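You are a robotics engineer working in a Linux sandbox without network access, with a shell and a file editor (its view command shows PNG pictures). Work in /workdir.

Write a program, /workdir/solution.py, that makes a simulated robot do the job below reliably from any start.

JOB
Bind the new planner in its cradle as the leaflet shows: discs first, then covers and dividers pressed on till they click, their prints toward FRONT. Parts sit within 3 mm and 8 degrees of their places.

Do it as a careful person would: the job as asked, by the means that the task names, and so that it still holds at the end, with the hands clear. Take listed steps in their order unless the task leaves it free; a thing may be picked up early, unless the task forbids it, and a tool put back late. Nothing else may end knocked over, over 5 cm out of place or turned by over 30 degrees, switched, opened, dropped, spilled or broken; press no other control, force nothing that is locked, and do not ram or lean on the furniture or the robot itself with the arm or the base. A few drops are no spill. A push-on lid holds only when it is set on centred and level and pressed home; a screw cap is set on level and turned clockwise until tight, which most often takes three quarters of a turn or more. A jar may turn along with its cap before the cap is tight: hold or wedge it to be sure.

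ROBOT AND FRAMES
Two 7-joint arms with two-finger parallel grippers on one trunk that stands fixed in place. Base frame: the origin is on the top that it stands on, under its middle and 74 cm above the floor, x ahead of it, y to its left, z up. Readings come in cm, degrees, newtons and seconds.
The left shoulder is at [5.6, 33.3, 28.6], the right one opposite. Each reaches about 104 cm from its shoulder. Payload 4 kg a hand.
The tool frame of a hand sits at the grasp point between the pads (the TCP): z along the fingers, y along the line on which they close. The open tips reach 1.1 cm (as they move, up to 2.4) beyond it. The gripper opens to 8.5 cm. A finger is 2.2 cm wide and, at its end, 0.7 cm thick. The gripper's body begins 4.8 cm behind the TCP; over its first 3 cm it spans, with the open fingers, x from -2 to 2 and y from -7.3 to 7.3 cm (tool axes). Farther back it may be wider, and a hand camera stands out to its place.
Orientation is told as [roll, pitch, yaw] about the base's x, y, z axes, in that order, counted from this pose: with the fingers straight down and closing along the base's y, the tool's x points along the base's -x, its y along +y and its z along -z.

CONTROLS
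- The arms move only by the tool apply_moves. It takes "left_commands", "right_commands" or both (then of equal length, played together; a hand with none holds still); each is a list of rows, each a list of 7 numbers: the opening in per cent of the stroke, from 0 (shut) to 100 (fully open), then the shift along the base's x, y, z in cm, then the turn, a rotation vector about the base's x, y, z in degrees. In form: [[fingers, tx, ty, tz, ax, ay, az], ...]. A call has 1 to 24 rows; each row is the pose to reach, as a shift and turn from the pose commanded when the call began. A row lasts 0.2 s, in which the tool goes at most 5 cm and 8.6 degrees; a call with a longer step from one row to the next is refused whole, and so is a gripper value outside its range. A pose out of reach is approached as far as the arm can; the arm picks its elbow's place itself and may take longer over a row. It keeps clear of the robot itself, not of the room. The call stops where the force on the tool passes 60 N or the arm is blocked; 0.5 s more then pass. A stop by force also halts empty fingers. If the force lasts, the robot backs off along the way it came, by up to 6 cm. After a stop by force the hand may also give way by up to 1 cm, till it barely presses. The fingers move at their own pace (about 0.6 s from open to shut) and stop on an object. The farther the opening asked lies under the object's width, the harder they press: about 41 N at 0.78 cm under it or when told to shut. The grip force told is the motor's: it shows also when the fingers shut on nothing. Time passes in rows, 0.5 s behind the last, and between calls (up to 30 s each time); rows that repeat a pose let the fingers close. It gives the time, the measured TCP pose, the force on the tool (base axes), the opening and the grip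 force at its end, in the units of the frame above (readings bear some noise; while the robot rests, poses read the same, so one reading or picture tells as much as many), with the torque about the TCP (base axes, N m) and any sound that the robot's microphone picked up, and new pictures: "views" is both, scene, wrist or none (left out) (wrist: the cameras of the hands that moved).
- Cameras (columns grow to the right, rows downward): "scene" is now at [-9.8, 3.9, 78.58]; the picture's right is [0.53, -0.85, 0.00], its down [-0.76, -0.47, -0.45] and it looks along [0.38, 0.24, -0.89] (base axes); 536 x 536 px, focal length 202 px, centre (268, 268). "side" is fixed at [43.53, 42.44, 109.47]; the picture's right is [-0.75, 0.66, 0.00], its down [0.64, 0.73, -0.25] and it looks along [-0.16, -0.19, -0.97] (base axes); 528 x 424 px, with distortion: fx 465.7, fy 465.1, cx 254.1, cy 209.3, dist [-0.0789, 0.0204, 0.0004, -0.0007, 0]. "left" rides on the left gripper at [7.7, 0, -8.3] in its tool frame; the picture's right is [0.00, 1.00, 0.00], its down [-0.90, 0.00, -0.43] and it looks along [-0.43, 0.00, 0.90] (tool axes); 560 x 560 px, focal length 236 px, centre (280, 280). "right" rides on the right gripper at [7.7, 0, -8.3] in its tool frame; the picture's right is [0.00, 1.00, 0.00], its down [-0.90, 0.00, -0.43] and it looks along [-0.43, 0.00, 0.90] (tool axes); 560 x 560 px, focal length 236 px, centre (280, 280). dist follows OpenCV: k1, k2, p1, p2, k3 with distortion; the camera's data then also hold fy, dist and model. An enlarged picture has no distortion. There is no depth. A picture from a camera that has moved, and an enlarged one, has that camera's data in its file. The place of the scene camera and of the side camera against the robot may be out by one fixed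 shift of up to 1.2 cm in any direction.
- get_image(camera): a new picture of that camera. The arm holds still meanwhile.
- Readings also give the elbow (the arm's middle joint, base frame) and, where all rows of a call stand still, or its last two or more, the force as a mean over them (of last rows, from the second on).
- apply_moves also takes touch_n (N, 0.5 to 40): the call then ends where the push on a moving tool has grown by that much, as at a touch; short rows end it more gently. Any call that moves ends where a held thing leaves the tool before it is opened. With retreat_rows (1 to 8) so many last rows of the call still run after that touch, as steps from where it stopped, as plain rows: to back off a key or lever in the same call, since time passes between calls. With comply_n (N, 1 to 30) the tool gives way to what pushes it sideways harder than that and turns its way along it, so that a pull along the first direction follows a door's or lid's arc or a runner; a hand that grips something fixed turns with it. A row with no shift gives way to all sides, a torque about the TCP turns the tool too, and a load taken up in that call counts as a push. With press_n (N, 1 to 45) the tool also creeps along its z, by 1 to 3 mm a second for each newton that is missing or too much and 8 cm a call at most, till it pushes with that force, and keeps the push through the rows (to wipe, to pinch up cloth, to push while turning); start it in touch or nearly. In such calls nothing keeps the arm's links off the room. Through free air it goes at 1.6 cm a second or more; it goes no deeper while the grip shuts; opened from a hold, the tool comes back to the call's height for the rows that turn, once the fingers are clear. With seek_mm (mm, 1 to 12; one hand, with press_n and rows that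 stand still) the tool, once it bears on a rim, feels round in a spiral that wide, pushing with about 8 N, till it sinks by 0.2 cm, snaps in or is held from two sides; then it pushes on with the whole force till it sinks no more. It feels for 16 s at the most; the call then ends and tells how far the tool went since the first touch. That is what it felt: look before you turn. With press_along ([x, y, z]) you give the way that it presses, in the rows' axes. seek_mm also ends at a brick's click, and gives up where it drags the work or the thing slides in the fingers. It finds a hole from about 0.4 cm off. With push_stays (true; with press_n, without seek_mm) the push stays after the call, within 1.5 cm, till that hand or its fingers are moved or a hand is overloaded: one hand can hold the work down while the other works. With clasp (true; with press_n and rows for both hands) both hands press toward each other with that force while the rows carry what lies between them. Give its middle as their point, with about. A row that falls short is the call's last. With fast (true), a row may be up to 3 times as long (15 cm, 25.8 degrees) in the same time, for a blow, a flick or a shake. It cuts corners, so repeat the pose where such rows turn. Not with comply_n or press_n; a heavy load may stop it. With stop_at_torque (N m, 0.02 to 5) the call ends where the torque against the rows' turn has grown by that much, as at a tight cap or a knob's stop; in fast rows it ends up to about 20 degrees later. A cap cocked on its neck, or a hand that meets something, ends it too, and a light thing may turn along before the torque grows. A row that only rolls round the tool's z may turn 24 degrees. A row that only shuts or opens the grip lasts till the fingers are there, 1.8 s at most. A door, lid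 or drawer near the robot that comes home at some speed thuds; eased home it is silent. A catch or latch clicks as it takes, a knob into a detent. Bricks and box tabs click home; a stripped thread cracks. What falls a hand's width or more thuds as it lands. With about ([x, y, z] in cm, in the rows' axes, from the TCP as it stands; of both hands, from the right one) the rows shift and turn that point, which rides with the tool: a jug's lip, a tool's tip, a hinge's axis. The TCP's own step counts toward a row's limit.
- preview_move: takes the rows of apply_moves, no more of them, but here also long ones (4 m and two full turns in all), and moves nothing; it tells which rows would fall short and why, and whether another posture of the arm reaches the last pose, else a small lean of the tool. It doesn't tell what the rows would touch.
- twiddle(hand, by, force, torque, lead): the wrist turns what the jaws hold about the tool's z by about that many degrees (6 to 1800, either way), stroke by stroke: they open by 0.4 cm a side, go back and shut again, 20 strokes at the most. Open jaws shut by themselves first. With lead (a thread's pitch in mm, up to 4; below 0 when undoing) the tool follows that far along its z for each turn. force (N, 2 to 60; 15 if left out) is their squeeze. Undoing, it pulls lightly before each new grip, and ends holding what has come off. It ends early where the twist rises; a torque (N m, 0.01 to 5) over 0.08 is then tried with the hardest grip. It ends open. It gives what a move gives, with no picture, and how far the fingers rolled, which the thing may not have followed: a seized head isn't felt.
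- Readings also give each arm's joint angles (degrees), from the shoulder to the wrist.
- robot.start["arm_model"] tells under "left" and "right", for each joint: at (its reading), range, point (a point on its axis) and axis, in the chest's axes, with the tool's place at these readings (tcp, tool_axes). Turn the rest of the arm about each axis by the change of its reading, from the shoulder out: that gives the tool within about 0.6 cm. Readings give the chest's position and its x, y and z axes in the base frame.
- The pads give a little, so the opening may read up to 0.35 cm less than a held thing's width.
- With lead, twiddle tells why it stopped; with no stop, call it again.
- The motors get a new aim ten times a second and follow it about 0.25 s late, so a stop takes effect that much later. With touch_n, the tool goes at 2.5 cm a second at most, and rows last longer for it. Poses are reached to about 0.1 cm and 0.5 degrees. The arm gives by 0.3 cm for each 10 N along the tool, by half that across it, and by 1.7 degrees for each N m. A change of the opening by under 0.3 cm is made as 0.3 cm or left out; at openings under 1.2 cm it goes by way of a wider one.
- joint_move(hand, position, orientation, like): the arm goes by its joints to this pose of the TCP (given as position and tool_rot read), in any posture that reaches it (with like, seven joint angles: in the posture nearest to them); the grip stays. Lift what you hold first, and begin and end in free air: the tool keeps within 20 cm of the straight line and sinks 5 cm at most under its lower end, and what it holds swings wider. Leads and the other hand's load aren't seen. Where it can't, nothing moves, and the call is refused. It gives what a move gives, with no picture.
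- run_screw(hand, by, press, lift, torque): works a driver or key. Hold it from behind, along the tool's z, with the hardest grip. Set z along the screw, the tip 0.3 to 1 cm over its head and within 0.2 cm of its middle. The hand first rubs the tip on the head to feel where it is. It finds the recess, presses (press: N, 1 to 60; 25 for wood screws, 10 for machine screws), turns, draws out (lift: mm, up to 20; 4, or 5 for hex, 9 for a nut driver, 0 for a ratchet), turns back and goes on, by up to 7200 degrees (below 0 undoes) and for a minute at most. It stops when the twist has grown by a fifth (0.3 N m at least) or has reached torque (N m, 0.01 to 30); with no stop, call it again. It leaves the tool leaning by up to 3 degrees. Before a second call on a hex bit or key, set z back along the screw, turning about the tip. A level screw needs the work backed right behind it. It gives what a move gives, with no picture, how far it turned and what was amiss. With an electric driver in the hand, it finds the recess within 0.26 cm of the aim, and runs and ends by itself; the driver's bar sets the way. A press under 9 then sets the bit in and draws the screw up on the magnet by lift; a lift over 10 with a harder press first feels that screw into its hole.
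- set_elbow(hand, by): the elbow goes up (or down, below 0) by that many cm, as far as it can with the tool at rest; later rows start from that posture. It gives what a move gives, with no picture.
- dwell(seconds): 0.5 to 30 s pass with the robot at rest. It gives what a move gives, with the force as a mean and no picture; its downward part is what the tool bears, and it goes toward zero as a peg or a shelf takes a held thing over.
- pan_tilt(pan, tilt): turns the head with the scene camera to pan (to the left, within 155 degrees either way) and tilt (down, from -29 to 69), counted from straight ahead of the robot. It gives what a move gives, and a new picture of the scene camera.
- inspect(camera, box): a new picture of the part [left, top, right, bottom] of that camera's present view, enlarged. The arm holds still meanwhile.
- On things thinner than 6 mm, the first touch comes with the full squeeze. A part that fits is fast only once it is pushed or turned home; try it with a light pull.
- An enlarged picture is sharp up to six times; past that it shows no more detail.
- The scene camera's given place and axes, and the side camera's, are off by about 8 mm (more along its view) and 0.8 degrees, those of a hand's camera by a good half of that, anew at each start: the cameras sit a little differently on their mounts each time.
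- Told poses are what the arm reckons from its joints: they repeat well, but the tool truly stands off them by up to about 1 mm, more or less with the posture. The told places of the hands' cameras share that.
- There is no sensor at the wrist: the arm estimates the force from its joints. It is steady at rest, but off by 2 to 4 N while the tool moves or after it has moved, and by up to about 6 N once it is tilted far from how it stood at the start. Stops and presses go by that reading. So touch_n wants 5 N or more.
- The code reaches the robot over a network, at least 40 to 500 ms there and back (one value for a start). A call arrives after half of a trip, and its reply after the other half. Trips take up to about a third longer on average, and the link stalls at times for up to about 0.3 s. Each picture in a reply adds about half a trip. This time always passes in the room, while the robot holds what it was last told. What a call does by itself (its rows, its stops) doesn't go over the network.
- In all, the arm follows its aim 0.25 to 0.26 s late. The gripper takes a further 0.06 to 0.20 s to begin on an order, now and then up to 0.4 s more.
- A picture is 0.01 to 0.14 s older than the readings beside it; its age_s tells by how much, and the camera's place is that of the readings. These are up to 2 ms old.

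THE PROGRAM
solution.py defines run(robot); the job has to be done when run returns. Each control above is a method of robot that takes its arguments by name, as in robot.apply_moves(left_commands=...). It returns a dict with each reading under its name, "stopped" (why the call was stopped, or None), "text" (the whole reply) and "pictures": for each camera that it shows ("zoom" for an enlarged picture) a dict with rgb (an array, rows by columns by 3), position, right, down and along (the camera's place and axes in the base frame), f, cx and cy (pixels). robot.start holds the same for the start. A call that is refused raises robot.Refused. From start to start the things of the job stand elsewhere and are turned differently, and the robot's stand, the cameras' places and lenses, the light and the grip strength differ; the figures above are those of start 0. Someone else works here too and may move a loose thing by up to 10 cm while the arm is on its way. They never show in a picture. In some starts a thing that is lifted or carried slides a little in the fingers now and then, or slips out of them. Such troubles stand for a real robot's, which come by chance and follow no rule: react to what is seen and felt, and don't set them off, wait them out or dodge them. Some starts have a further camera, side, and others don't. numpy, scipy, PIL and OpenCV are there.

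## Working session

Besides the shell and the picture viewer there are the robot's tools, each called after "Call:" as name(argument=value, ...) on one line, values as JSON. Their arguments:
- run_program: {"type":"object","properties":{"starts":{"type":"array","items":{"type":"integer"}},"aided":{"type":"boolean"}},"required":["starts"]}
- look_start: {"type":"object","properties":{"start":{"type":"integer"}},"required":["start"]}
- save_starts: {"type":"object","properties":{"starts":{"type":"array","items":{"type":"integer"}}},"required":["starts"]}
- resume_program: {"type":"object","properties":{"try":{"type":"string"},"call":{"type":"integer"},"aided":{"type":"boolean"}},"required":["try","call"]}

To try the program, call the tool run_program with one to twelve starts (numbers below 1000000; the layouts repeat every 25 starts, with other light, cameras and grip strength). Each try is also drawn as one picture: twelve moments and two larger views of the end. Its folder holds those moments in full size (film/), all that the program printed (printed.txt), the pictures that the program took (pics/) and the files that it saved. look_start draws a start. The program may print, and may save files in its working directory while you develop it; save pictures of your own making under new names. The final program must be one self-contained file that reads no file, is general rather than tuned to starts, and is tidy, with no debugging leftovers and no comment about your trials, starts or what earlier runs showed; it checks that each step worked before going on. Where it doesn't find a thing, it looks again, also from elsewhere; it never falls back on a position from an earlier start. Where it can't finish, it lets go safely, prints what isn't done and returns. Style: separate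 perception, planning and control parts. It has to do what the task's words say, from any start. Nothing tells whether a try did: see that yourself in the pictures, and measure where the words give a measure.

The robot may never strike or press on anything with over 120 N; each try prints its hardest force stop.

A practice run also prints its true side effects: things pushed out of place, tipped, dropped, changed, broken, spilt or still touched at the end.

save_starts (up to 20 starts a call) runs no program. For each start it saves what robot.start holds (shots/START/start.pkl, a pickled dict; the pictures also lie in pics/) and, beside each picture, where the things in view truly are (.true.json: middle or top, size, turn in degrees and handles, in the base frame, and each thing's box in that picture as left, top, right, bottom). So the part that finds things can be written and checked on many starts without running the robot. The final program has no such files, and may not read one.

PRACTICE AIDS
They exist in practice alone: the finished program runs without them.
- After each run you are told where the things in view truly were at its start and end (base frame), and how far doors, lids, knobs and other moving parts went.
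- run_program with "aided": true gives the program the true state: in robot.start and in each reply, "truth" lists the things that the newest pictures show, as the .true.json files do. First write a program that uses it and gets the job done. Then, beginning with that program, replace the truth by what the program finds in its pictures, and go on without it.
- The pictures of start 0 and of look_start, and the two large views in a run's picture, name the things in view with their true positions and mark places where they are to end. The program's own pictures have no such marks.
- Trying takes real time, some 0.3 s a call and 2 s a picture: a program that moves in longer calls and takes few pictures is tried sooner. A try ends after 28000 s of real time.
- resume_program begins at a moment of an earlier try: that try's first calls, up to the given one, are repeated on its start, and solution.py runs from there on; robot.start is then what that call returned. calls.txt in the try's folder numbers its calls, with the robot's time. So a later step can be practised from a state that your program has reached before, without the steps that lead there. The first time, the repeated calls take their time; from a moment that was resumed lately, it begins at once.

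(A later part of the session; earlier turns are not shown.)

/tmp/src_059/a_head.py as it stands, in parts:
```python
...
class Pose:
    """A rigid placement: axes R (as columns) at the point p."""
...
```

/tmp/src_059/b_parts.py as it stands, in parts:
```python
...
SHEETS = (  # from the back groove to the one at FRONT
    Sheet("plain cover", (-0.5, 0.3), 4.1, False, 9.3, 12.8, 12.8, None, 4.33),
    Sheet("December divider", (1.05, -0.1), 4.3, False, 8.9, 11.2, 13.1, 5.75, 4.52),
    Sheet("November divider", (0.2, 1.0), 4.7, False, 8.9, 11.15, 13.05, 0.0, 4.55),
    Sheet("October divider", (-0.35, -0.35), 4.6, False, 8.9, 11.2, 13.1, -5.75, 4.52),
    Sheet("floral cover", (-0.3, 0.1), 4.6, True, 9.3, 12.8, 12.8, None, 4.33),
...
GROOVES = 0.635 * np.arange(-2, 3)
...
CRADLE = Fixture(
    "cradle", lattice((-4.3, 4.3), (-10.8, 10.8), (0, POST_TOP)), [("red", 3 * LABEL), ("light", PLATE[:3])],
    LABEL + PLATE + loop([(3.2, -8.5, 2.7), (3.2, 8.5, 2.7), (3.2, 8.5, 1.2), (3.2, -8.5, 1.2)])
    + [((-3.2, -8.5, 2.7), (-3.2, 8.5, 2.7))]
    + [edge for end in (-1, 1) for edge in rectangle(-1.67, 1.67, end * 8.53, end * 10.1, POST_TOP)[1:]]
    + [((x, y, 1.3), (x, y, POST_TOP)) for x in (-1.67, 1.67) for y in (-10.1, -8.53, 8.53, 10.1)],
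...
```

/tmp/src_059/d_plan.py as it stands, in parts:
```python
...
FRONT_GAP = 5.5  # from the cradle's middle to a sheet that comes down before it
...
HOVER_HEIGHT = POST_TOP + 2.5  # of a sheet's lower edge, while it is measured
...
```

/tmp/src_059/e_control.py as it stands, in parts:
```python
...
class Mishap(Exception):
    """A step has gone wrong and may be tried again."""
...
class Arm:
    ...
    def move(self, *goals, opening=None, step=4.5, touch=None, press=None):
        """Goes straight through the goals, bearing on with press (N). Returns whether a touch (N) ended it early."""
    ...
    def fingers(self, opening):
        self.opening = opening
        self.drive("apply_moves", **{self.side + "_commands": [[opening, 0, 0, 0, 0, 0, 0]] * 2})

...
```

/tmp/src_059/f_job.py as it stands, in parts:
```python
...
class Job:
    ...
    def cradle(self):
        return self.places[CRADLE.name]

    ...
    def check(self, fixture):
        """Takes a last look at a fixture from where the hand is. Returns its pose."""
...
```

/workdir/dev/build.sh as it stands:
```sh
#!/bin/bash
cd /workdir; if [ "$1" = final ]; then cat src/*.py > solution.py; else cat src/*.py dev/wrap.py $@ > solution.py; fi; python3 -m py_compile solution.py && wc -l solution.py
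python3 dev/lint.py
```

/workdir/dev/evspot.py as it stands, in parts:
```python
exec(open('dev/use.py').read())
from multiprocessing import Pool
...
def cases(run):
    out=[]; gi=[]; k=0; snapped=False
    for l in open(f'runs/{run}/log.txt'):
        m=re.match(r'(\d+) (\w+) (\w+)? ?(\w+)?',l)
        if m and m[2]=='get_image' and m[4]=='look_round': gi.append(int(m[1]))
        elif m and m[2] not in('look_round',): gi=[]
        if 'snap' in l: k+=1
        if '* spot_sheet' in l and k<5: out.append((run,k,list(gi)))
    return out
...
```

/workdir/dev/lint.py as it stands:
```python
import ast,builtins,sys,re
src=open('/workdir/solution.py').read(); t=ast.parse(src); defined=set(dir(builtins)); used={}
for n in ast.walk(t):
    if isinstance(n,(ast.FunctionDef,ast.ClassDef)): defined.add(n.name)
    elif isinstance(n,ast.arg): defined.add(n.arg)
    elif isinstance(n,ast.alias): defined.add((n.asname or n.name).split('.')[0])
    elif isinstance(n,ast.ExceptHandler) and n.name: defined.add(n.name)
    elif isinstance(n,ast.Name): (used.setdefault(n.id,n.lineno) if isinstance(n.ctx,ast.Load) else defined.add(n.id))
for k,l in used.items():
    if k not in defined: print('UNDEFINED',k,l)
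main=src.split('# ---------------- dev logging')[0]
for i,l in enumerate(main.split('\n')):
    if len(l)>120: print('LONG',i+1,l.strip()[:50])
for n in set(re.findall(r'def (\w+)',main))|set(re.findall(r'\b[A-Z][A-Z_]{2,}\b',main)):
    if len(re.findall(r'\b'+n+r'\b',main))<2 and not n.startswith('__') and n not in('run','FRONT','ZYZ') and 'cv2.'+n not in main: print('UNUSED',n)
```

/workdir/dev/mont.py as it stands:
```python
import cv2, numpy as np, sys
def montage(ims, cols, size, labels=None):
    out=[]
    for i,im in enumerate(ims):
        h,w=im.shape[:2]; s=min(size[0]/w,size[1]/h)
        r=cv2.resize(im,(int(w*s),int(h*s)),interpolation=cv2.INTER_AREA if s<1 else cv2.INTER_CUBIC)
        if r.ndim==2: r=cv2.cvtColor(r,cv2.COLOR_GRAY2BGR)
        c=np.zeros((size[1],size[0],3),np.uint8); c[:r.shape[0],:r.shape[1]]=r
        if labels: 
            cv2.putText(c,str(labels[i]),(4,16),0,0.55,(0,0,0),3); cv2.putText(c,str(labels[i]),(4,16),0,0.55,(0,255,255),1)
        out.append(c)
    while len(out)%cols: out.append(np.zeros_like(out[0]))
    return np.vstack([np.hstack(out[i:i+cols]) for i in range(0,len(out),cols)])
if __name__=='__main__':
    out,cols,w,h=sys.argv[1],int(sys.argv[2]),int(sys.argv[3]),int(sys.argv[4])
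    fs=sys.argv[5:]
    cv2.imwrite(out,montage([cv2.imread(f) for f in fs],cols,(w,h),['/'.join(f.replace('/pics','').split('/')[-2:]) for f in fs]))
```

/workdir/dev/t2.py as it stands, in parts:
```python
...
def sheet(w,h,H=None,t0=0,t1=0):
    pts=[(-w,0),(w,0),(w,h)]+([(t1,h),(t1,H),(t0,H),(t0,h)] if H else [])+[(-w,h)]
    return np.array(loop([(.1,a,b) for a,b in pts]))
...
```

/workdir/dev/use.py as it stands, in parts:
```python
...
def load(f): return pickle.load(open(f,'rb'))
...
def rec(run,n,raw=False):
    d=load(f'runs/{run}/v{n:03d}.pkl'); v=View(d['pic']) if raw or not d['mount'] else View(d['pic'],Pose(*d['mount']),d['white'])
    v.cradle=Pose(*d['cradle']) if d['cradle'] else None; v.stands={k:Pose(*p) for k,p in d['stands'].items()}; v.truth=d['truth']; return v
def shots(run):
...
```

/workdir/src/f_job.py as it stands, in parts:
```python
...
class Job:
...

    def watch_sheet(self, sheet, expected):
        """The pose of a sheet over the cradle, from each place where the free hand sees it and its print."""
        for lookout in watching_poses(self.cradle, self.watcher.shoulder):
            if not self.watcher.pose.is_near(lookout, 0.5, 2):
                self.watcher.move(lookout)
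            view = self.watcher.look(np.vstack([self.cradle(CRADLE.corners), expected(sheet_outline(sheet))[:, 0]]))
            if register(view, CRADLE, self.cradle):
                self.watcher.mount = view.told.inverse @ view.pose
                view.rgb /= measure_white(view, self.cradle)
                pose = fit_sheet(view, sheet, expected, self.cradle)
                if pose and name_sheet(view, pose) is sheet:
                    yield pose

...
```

```bash
cd /workdir; cat > dev/x12.py <<'P'

# practice only: every sheet is let go once on its last stretch, from the front of the cradle to over its groove
import zlib
_is12=Job.insert_sheet; _D12=set()
def _ins12(s,sheet,grasp):
    if sheet in _D12: return _is12(s,sheet,grasp)
    _D12.add(sheet); hand=s.hand
    rng=np.random.default_rng(zlib.crc32(str(s.link.robot.start['left_position']+s.link.robot.start['right_position']).encode())+len(_D12)+SEED)
    hand.move(s.cradle@Pose((FRONT_GAP,0,HOVER_HEIGHT))@grasp,step=1.5)
    x=max(rng.uniform(-3,FRONT_GAP),GROOVES[SHEETS.index(sheet)])
    hand.move(s.check(CRADLE)@Pose((x,0,HOVER_HEIGHT))@grasp,step=1.5); hand.fingers(15)
    raise Mishap(f'TEST DROP {x:.1f} {sheet.name}')
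Job.insert_sheet=_ins12
SEED=0
P
dev/build.sh dev/x12.py
```

```text
1731 solution.py
```

Call:
run_program(starts=[4,5,10], aided=true)

```text
start 4: the program ran to its end; ended at 1404 s after 722 calls; force stops 0; side effects: none; picture: runs/060_start4/film.png
truly, at the start (base frame, cm): binding cradle middle [18.0, -27.0, 3.6], turned 90.0 degrees; gold binding disc middle [25.4, -51.0, 3.0], turned -176.0 degrees; red binding disc middle [26.4, -64.5, 3.0], turned -176.0 degrees; gold binding disc middle [17.6, -53.9, 3.0], turned -176.0 degrees; red binding disc middle [17.9, -58.4, 3.0], turned -176.0 degrees; gold binding disc middle [26.1, -60.0, 3.0], turned -176.0 degrees; red binding disc middle [25.7, -55.5, 3.0], turned -176.0 degrees; gold binding disc middle [18.2, -62.8, 3.0], turned -176.0 degrees; plain cover middle [26.5, 3.8, 7.2], turned 96.0 degrees; december divider middle [18.2, 2.9, 7.4], turned 96.0 degrees; november divider middle [30.4, 4.3, 7.3], turned 96.0 degrees; october divider middle [13.7, 2.4, 7.4], turned 96.0 degrees; floral cover middle [22.4, 3.4, 7.2], turned 96.0 degrees; disc board middle [21.8, -58.1, 1.0], turned 94.0 degrees; cover rack middle [22.2, 3.4, 1.7], turned 96.0 degrees
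truly, at the end (base frame, cm): binding cradle middle [18.0, -27.0, 3.6], turned 90.0 degrees; gold binding disc middle [18.0, -34.6, 3.4], turned 0.0 degrees; red binding disc middle [18.0, -21.9, 3.4], turned 180.0 degrees; gold binding disc middle [18.0, -29.5, 3.4], turned 179.0 degrees; red binding disc middle [17.9, -27.0, 3.4], turned -180.0 degrees; gold binding disc middle [17.9, -19.4, 3.4], turned 0.0 degrees; red binding disc middle [18.1, -32.1, 3.4], turned 180.0 degrees; gold binding disc middle [18.0, -24.5, 3.4], turned 180.0 degrees; plain cover middle [16.8, -27.0, 10.7], turned 90.0 degrees; december divider middle [17.4, -27.0, 11.1], turned 90.0 degrees; november divider middle [18.0, -27.0, 11.1], turned 90.0 degrees; october divider middle [18.6, -27.0, 11.1], turned 90.0 degrees; floral cover middle [19.2, -27.0, 10.7], turned 90.0 degrees

start 5: the program ran to its end; ended at 932 s after 497 calls; force stops 0; side effects: none; picture: runs/060_start5/film.png
truly, at the start (base frame, cm): binding cradle middle [18.0, 33.0, 3.6], turned 90.0 degrees; gold binding disc middle [25.3, 9.3, 3.0], turned -176.0 degrees; red binding disc middle [26.2, -4.2, 3.0], turned -176.0 degrees; gold binding disc middle [17.4, 6.5, 3.0], turned -176.0 degrees; red binding disc middle [17.8, 2.0, 3.0], turned -176.0 degrees; gold binding disc middle [25.9, 0.3, 3.0], turned -176.0 degrees; red binding disc middle [25.6, 4.8, 3.0], turned -176.0 degrees; gold binding disc middle [18.1, -2.5, 3.0], turned -176.0 degrees; plain cover middle [27.0, 61.0, 7.2], turned 76.0 degrees; december divider middle [18.9, 63.0, 7.4], turned 76.0 degrees; november divider middle [30.8, 60.1, 7.3], turned 76.0 degrees; october divider middle [14.5, 64.1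, 7.4], turned 76.0 degrees; floral cover middle [23.0, 62.0, 7.2], turned 76.0 degrees; cover rack middle [22.8, 62.1, 1.7], turned 76.0 degrees; disc board middle [21.7, 2.3, 1.0], turned 94.0 degrees
truly, at the end (base frame, cm): binding cradle middle [18.0, 33.0, 3.6], turned 90.0 degrees; gold binding disc middle [17.8, 25.4, 3.4], turned 0.0 degrees; red binding disc middle [17.8, 38.1, 3.4], turned 0.0 degrees; gold binding disc middle [18.0, 30.5, 3.4], turned 180.0 degrees; red binding disc middle [17.8, 33.0, 3.4], turned 0.0 degrees; gold binding disc middle [17.8, 40.6, 3.4], turned 0.0 degrees; red binding disc middle [17.8, 27.9, 3.4], turned 0.0 degrees; gold binding disc middle [18.0, 35.5, 3.4], turned 180.0 degrees; plain cover middle [16.8, 33.0, 10.7], turned 90.0 degrees; december divider middle [17.4, 33.0, 11.1], turned 90.0 degrees; november divider middle [18.0, 33.0, 11.1], turned 90.0 degrees; october divider middle [18.6, 33.0, 11.1], turned 90.0 degrees; floral cover middle [19.2, 33.0, 10.7], turned 90.0 degrees

start 10: the program ran to its end; ended at 727 s after 386 calls; force stops 0; side effects: none; picture: runs/060_start10/film.png
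truly, at the start (base frame, cm): binding cradle middle [18.0, -32.0, 3.6], turned 90.0 degrees; gold binding disc middle [24.8, -56.2, 3.0], turned -171.0 degrees; red binding disc middle [27.0, -69.5, 3.0], turned -171.0 degrees; gold binding disc middle [17.3, -59.7, 3.0], turned -171.0 degrees; red binding disc middle [18.0, -64.1, 3.0], turned -171.0 degrees; gold binding disc middle [26.3, -65.0, 3.0], turned -171.0 degrees; red binding disc middle [25.6, -60.6, 3.0], turned -171.0 degrees; gold binding disc middle [18.7, -68.5, 3.0], turned -171.0 degrees; plain cover middle [26.0, -2.0, 7.2], turned 94.0 degrees; december divider middle [17.7, -2.5, 7.4], turned 94.0 degrees; november divider middle [29.9, -1.8, 7.3], turned 94.0 degrees; october divider middle [13.1, -2.8, 7.4], turned 94.0 degrees; floral cover middle [21.8, -2.3, 7.2], turned 94.0 degrees; cover rack middle [21.7, -2.3, 1.7], turned 94.0 degrees; disc board middle [21.9, -63.5, 1.0], turned 99.0 degrees
truly, at the end (base frame, cm): binding cradle middle [18.0, -32.0, 3.6], turned 90.0 degrees; gold binding disc middle [17.8, -39.6, 3.4], turned 0.0 degrees; red binding disc middle [17.9, -26.9, 3.4], turned 0.0 degrees; gold binding disc middle [18.0, -29.5, 3.4], turned 0.0 degrees; red binding disc middle [17.9, -32.0, 3.4], turned 0.0 degrees; gold binding disc middle [18.1, -24.4, 3.4], turned 0.0 degrees; red binding disc middle [18.1, -37.1, 3.4], turned -180.0 degrees; gold binding disc middle [17.9, -34.5, 3.4], turned 0.0 degrees; plain cover middle [16.8, -32.0, 10.7], turned 90.0 degrees; december divider middle [18.2, -32.0, 11.1], turned 90.0 degrees; november divider middle [29.9, -1.8, 7.3], turned 94.0 degrees; october divider middle [13.1, -2.8, 7.4], turned 94.0 degrees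; floral cover middle [21.8, -2.3, 7.2], turned 94.0 degrees
Stopped, since the December divider lies where the fingers can't take it. Not done: December divider, November divider, October divider, floral cover.
```

```bash
cd /workdir; dev/build.sh final; cat dev/lint.py; awk 'length>120' solution.py; grep -n "print(" solution.py
```

```text
1657 solution.py
import ast,builtins,sys,re
src=open('/workdir/solution.py').read(); t=ast.parse(src); defined=set(dir(builtins)); used={}
for n in ast.walk(t):
    if isinstance(n,(ast.FunctionDef,ast.ClassDef)): defined.add(n.name)
    elif isinstance(n,ast.arg): defined.add(n.arg)
    elif isinstance(n,ast.alias): defined.add((n.asname or n.name).split('.')[0])
    elif isinstance(n,ast.ExceptHandler) and n.name: defined.add(n.name)
    elif isinstance(n,ast.Name): (used.setdefault(n.id,n.lineno) if isinstance(n.ctx,ast.Load) else defined.add(n.id))
for k,l in used.items():
    if k not in defined: print('UNDEFINED',k,l)
main=src.split('# ---------------- dev logging')[0]
for i,l in enumerate(main.split('\n')):
    if len(l)>120: print('LONG',i+1,l.strip()[:50])
for n in set(re.findall(r'def (\w+)',main))|set(re.findall(r'\b[A-Z][A-Z_]{2,}\b',main)):
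    if len(re.findall(r'\b'+n+r'\b',main))<2 and not n.startswith('__') and n not in('run','FRONT','ZYZ') and 'cv2.'+n not in main: print('UNUSED',n)
633:def shows_print(view, sheet, pose):
652:            right_side = shows_print(frontal, sheet, pose) == (pose.inverse(frontal.pose.p)[0] > 0)
1656:        print(f"Stopped, since {reason}. Not done: {', '.join(job.undone())}.")
```

```bash
cd /workdir; cat > /tmp/w.py <<'P'
exec(open('dev/use.py').read())
ims=[]
for k in range(125,150):
    d=sorted(glob.glob(f'runs/0[45]*_start{k}'))[-1][5:]
    T=None
    for f in glob.glob(f'shots/{k-125}/pics/*.true.json'):
        for t in json.load(open(f))['things']:
            if 'leaflet' in t['name']: T=t
    vs=[rec(d,n) for n,s,w,t in shots(d) if w in('watch_sheet','look_round')][:8]
    for v in vs:
        for t in v.truth or []:
            if 'leaflet' in t['name']: T=t
    v=vs[5]; im=cv2.resize(v.rgb[::-1,::-1,::-1].clip(0,255).astype(np.uint8)[:int(.72*v.size[1])],(330,238),interpolation=cv2.INTER_AREA)
    cv2.putText(im,str(k-125),(4,230),0,.6,(0,0,255),2); ims.append(im)
cv2.imwrite('/tmp/m1.png',np.vstack([np.hstack(ims[i:i+5]) for i in range(0,25,5)]))
P
python3 /tmp/w.py
```

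```text
Traceback (most recent call last):
  File "/tmp/w.py", line 13, in <module>
    v=vs[5]; im=cv2.resize(v.rgb[::-1,::-1,::-1].clip(0,255).astype(np.uint8)[:int(.72*v.size[1])],(330,238),interpolation=cv2.INTER_AREA)
      ~~^^^
IndexError: list index out of range
```

View /tmp/m1.png

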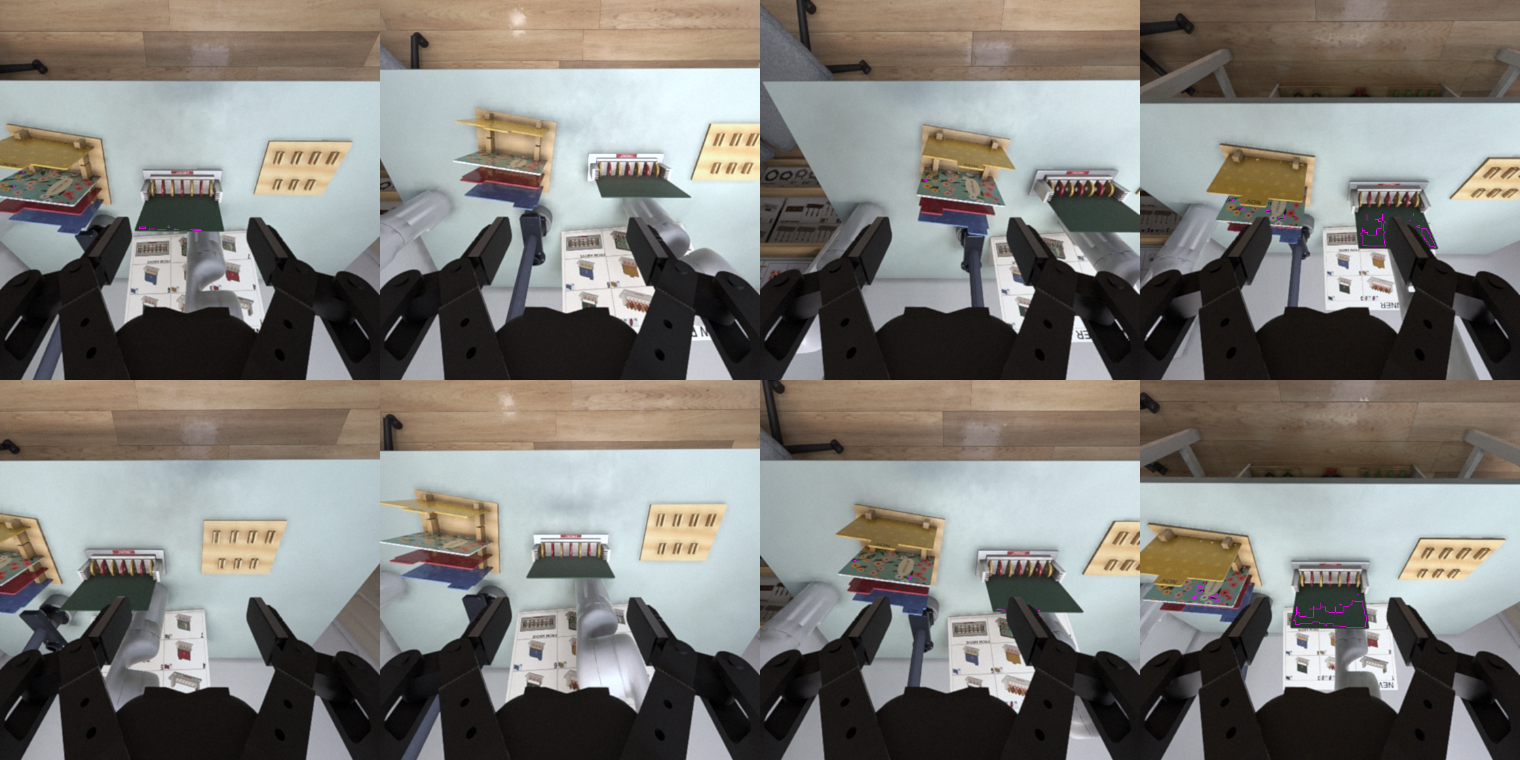

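```bash
cd /workdir; cat > /tmp/w.py <<'P'
exec(open('dev/use.py').read())
ims=[]
for k in range(125,150):
    d=sorted(glob.glob(f'runs/0[45]*_start{k}'))[-1][5:] if k!=137 else '055_start12'
    v=rec(d,[n for n,s,w,t in shots(d) if w=='watch_sheet'][2]); im=cv2.resize(v.rgb[::-1,::-1,::-1].clip(0,255).astype(np.uint8)[:int(.72*v.size[1])],(330,238),interpolation=cv2.INTER_AREA)
    cv2.putText(im,str(k-125),(4,230),0,.6,(0,0,255),2); ims.append(im)
cv2.imwrite('/tmp/m2.png',np.vstack([np.hstack(ims[i:i+5]) for i in range(0,25,5)]))
P
python3 /tmp/w.py
```

```text
(no output)
```

View /tmp/m2.png

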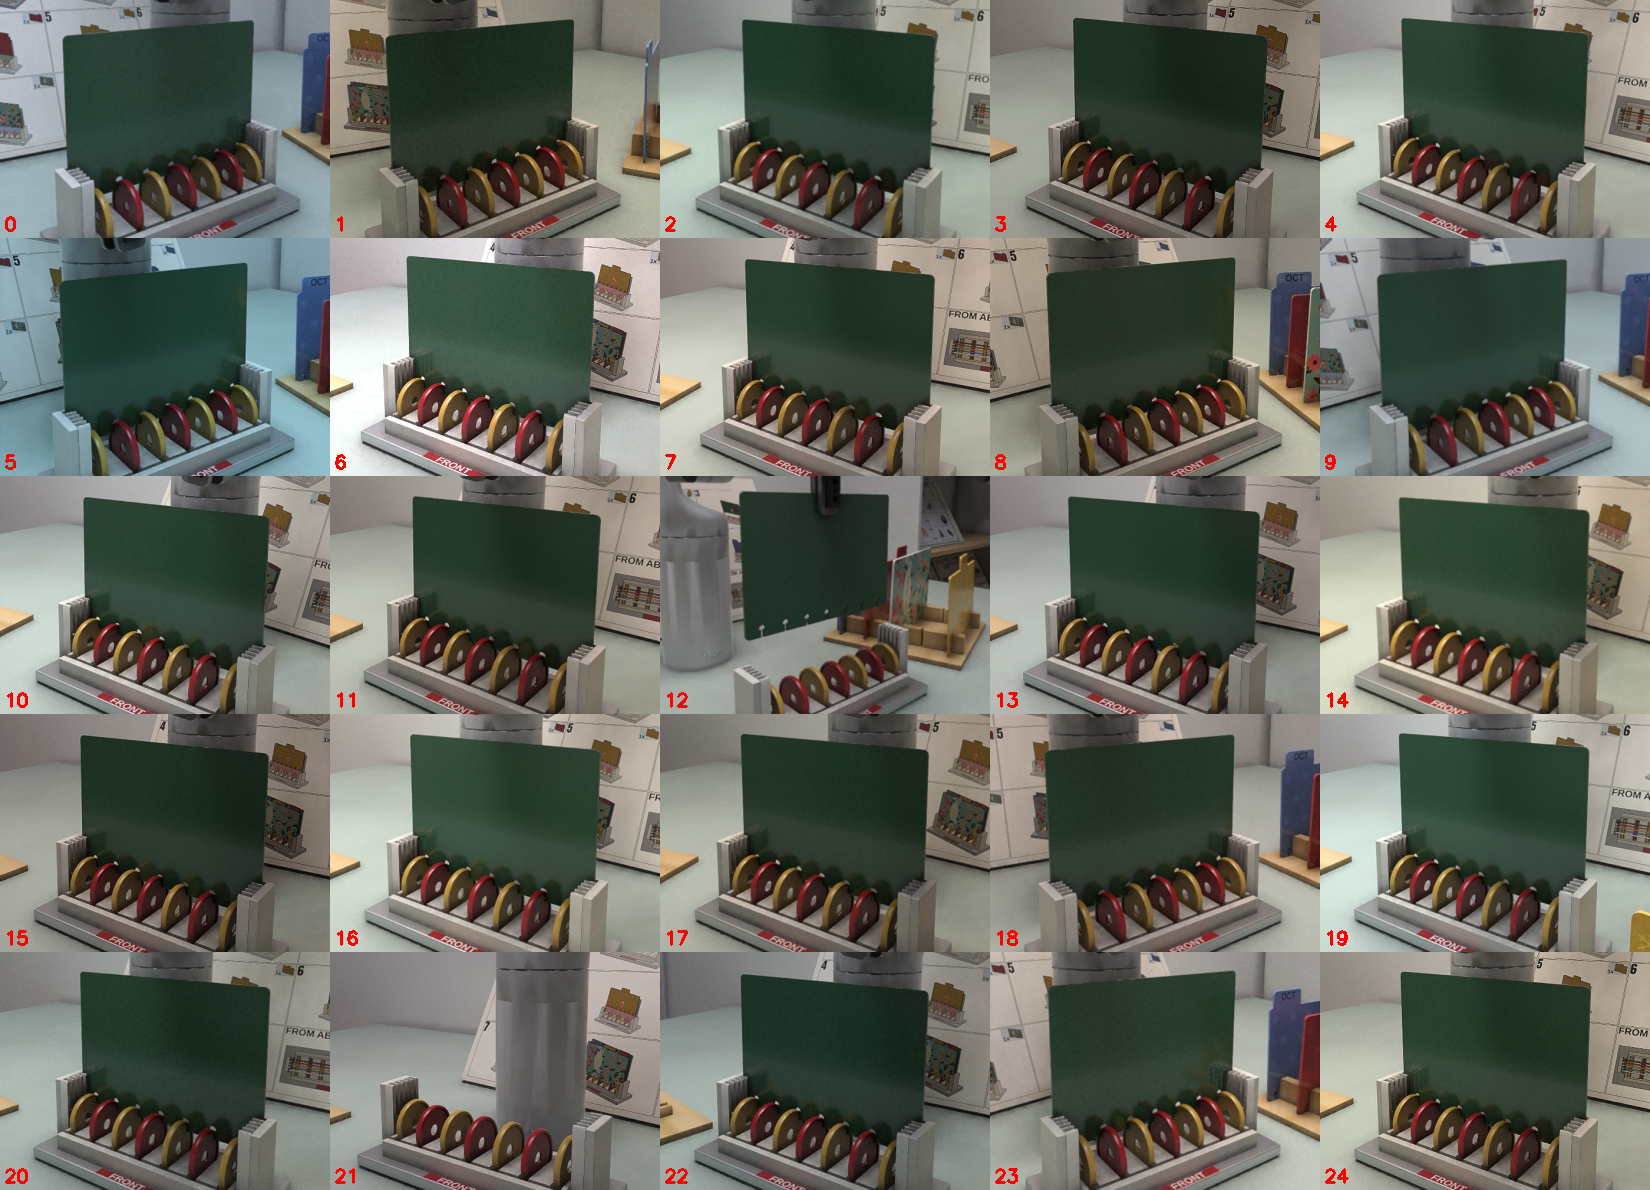

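```bash
cd /workdir && wc -l solution.py && python -c "import ast;ast.parse(open('solution.py').read())" && grep -n "print(\|open(" solution.py
```

```text
1657 solution.py
633:def shows_print(view, sheet, pose):
652:            right_side = shows_print(frontal, sheet, pose) == (pose.inverse(frontal.pose.p)[0] > 0)
1656:        print(f"Stopped, since {reason}. Not done: {', '.join(job.undone())}.")
```

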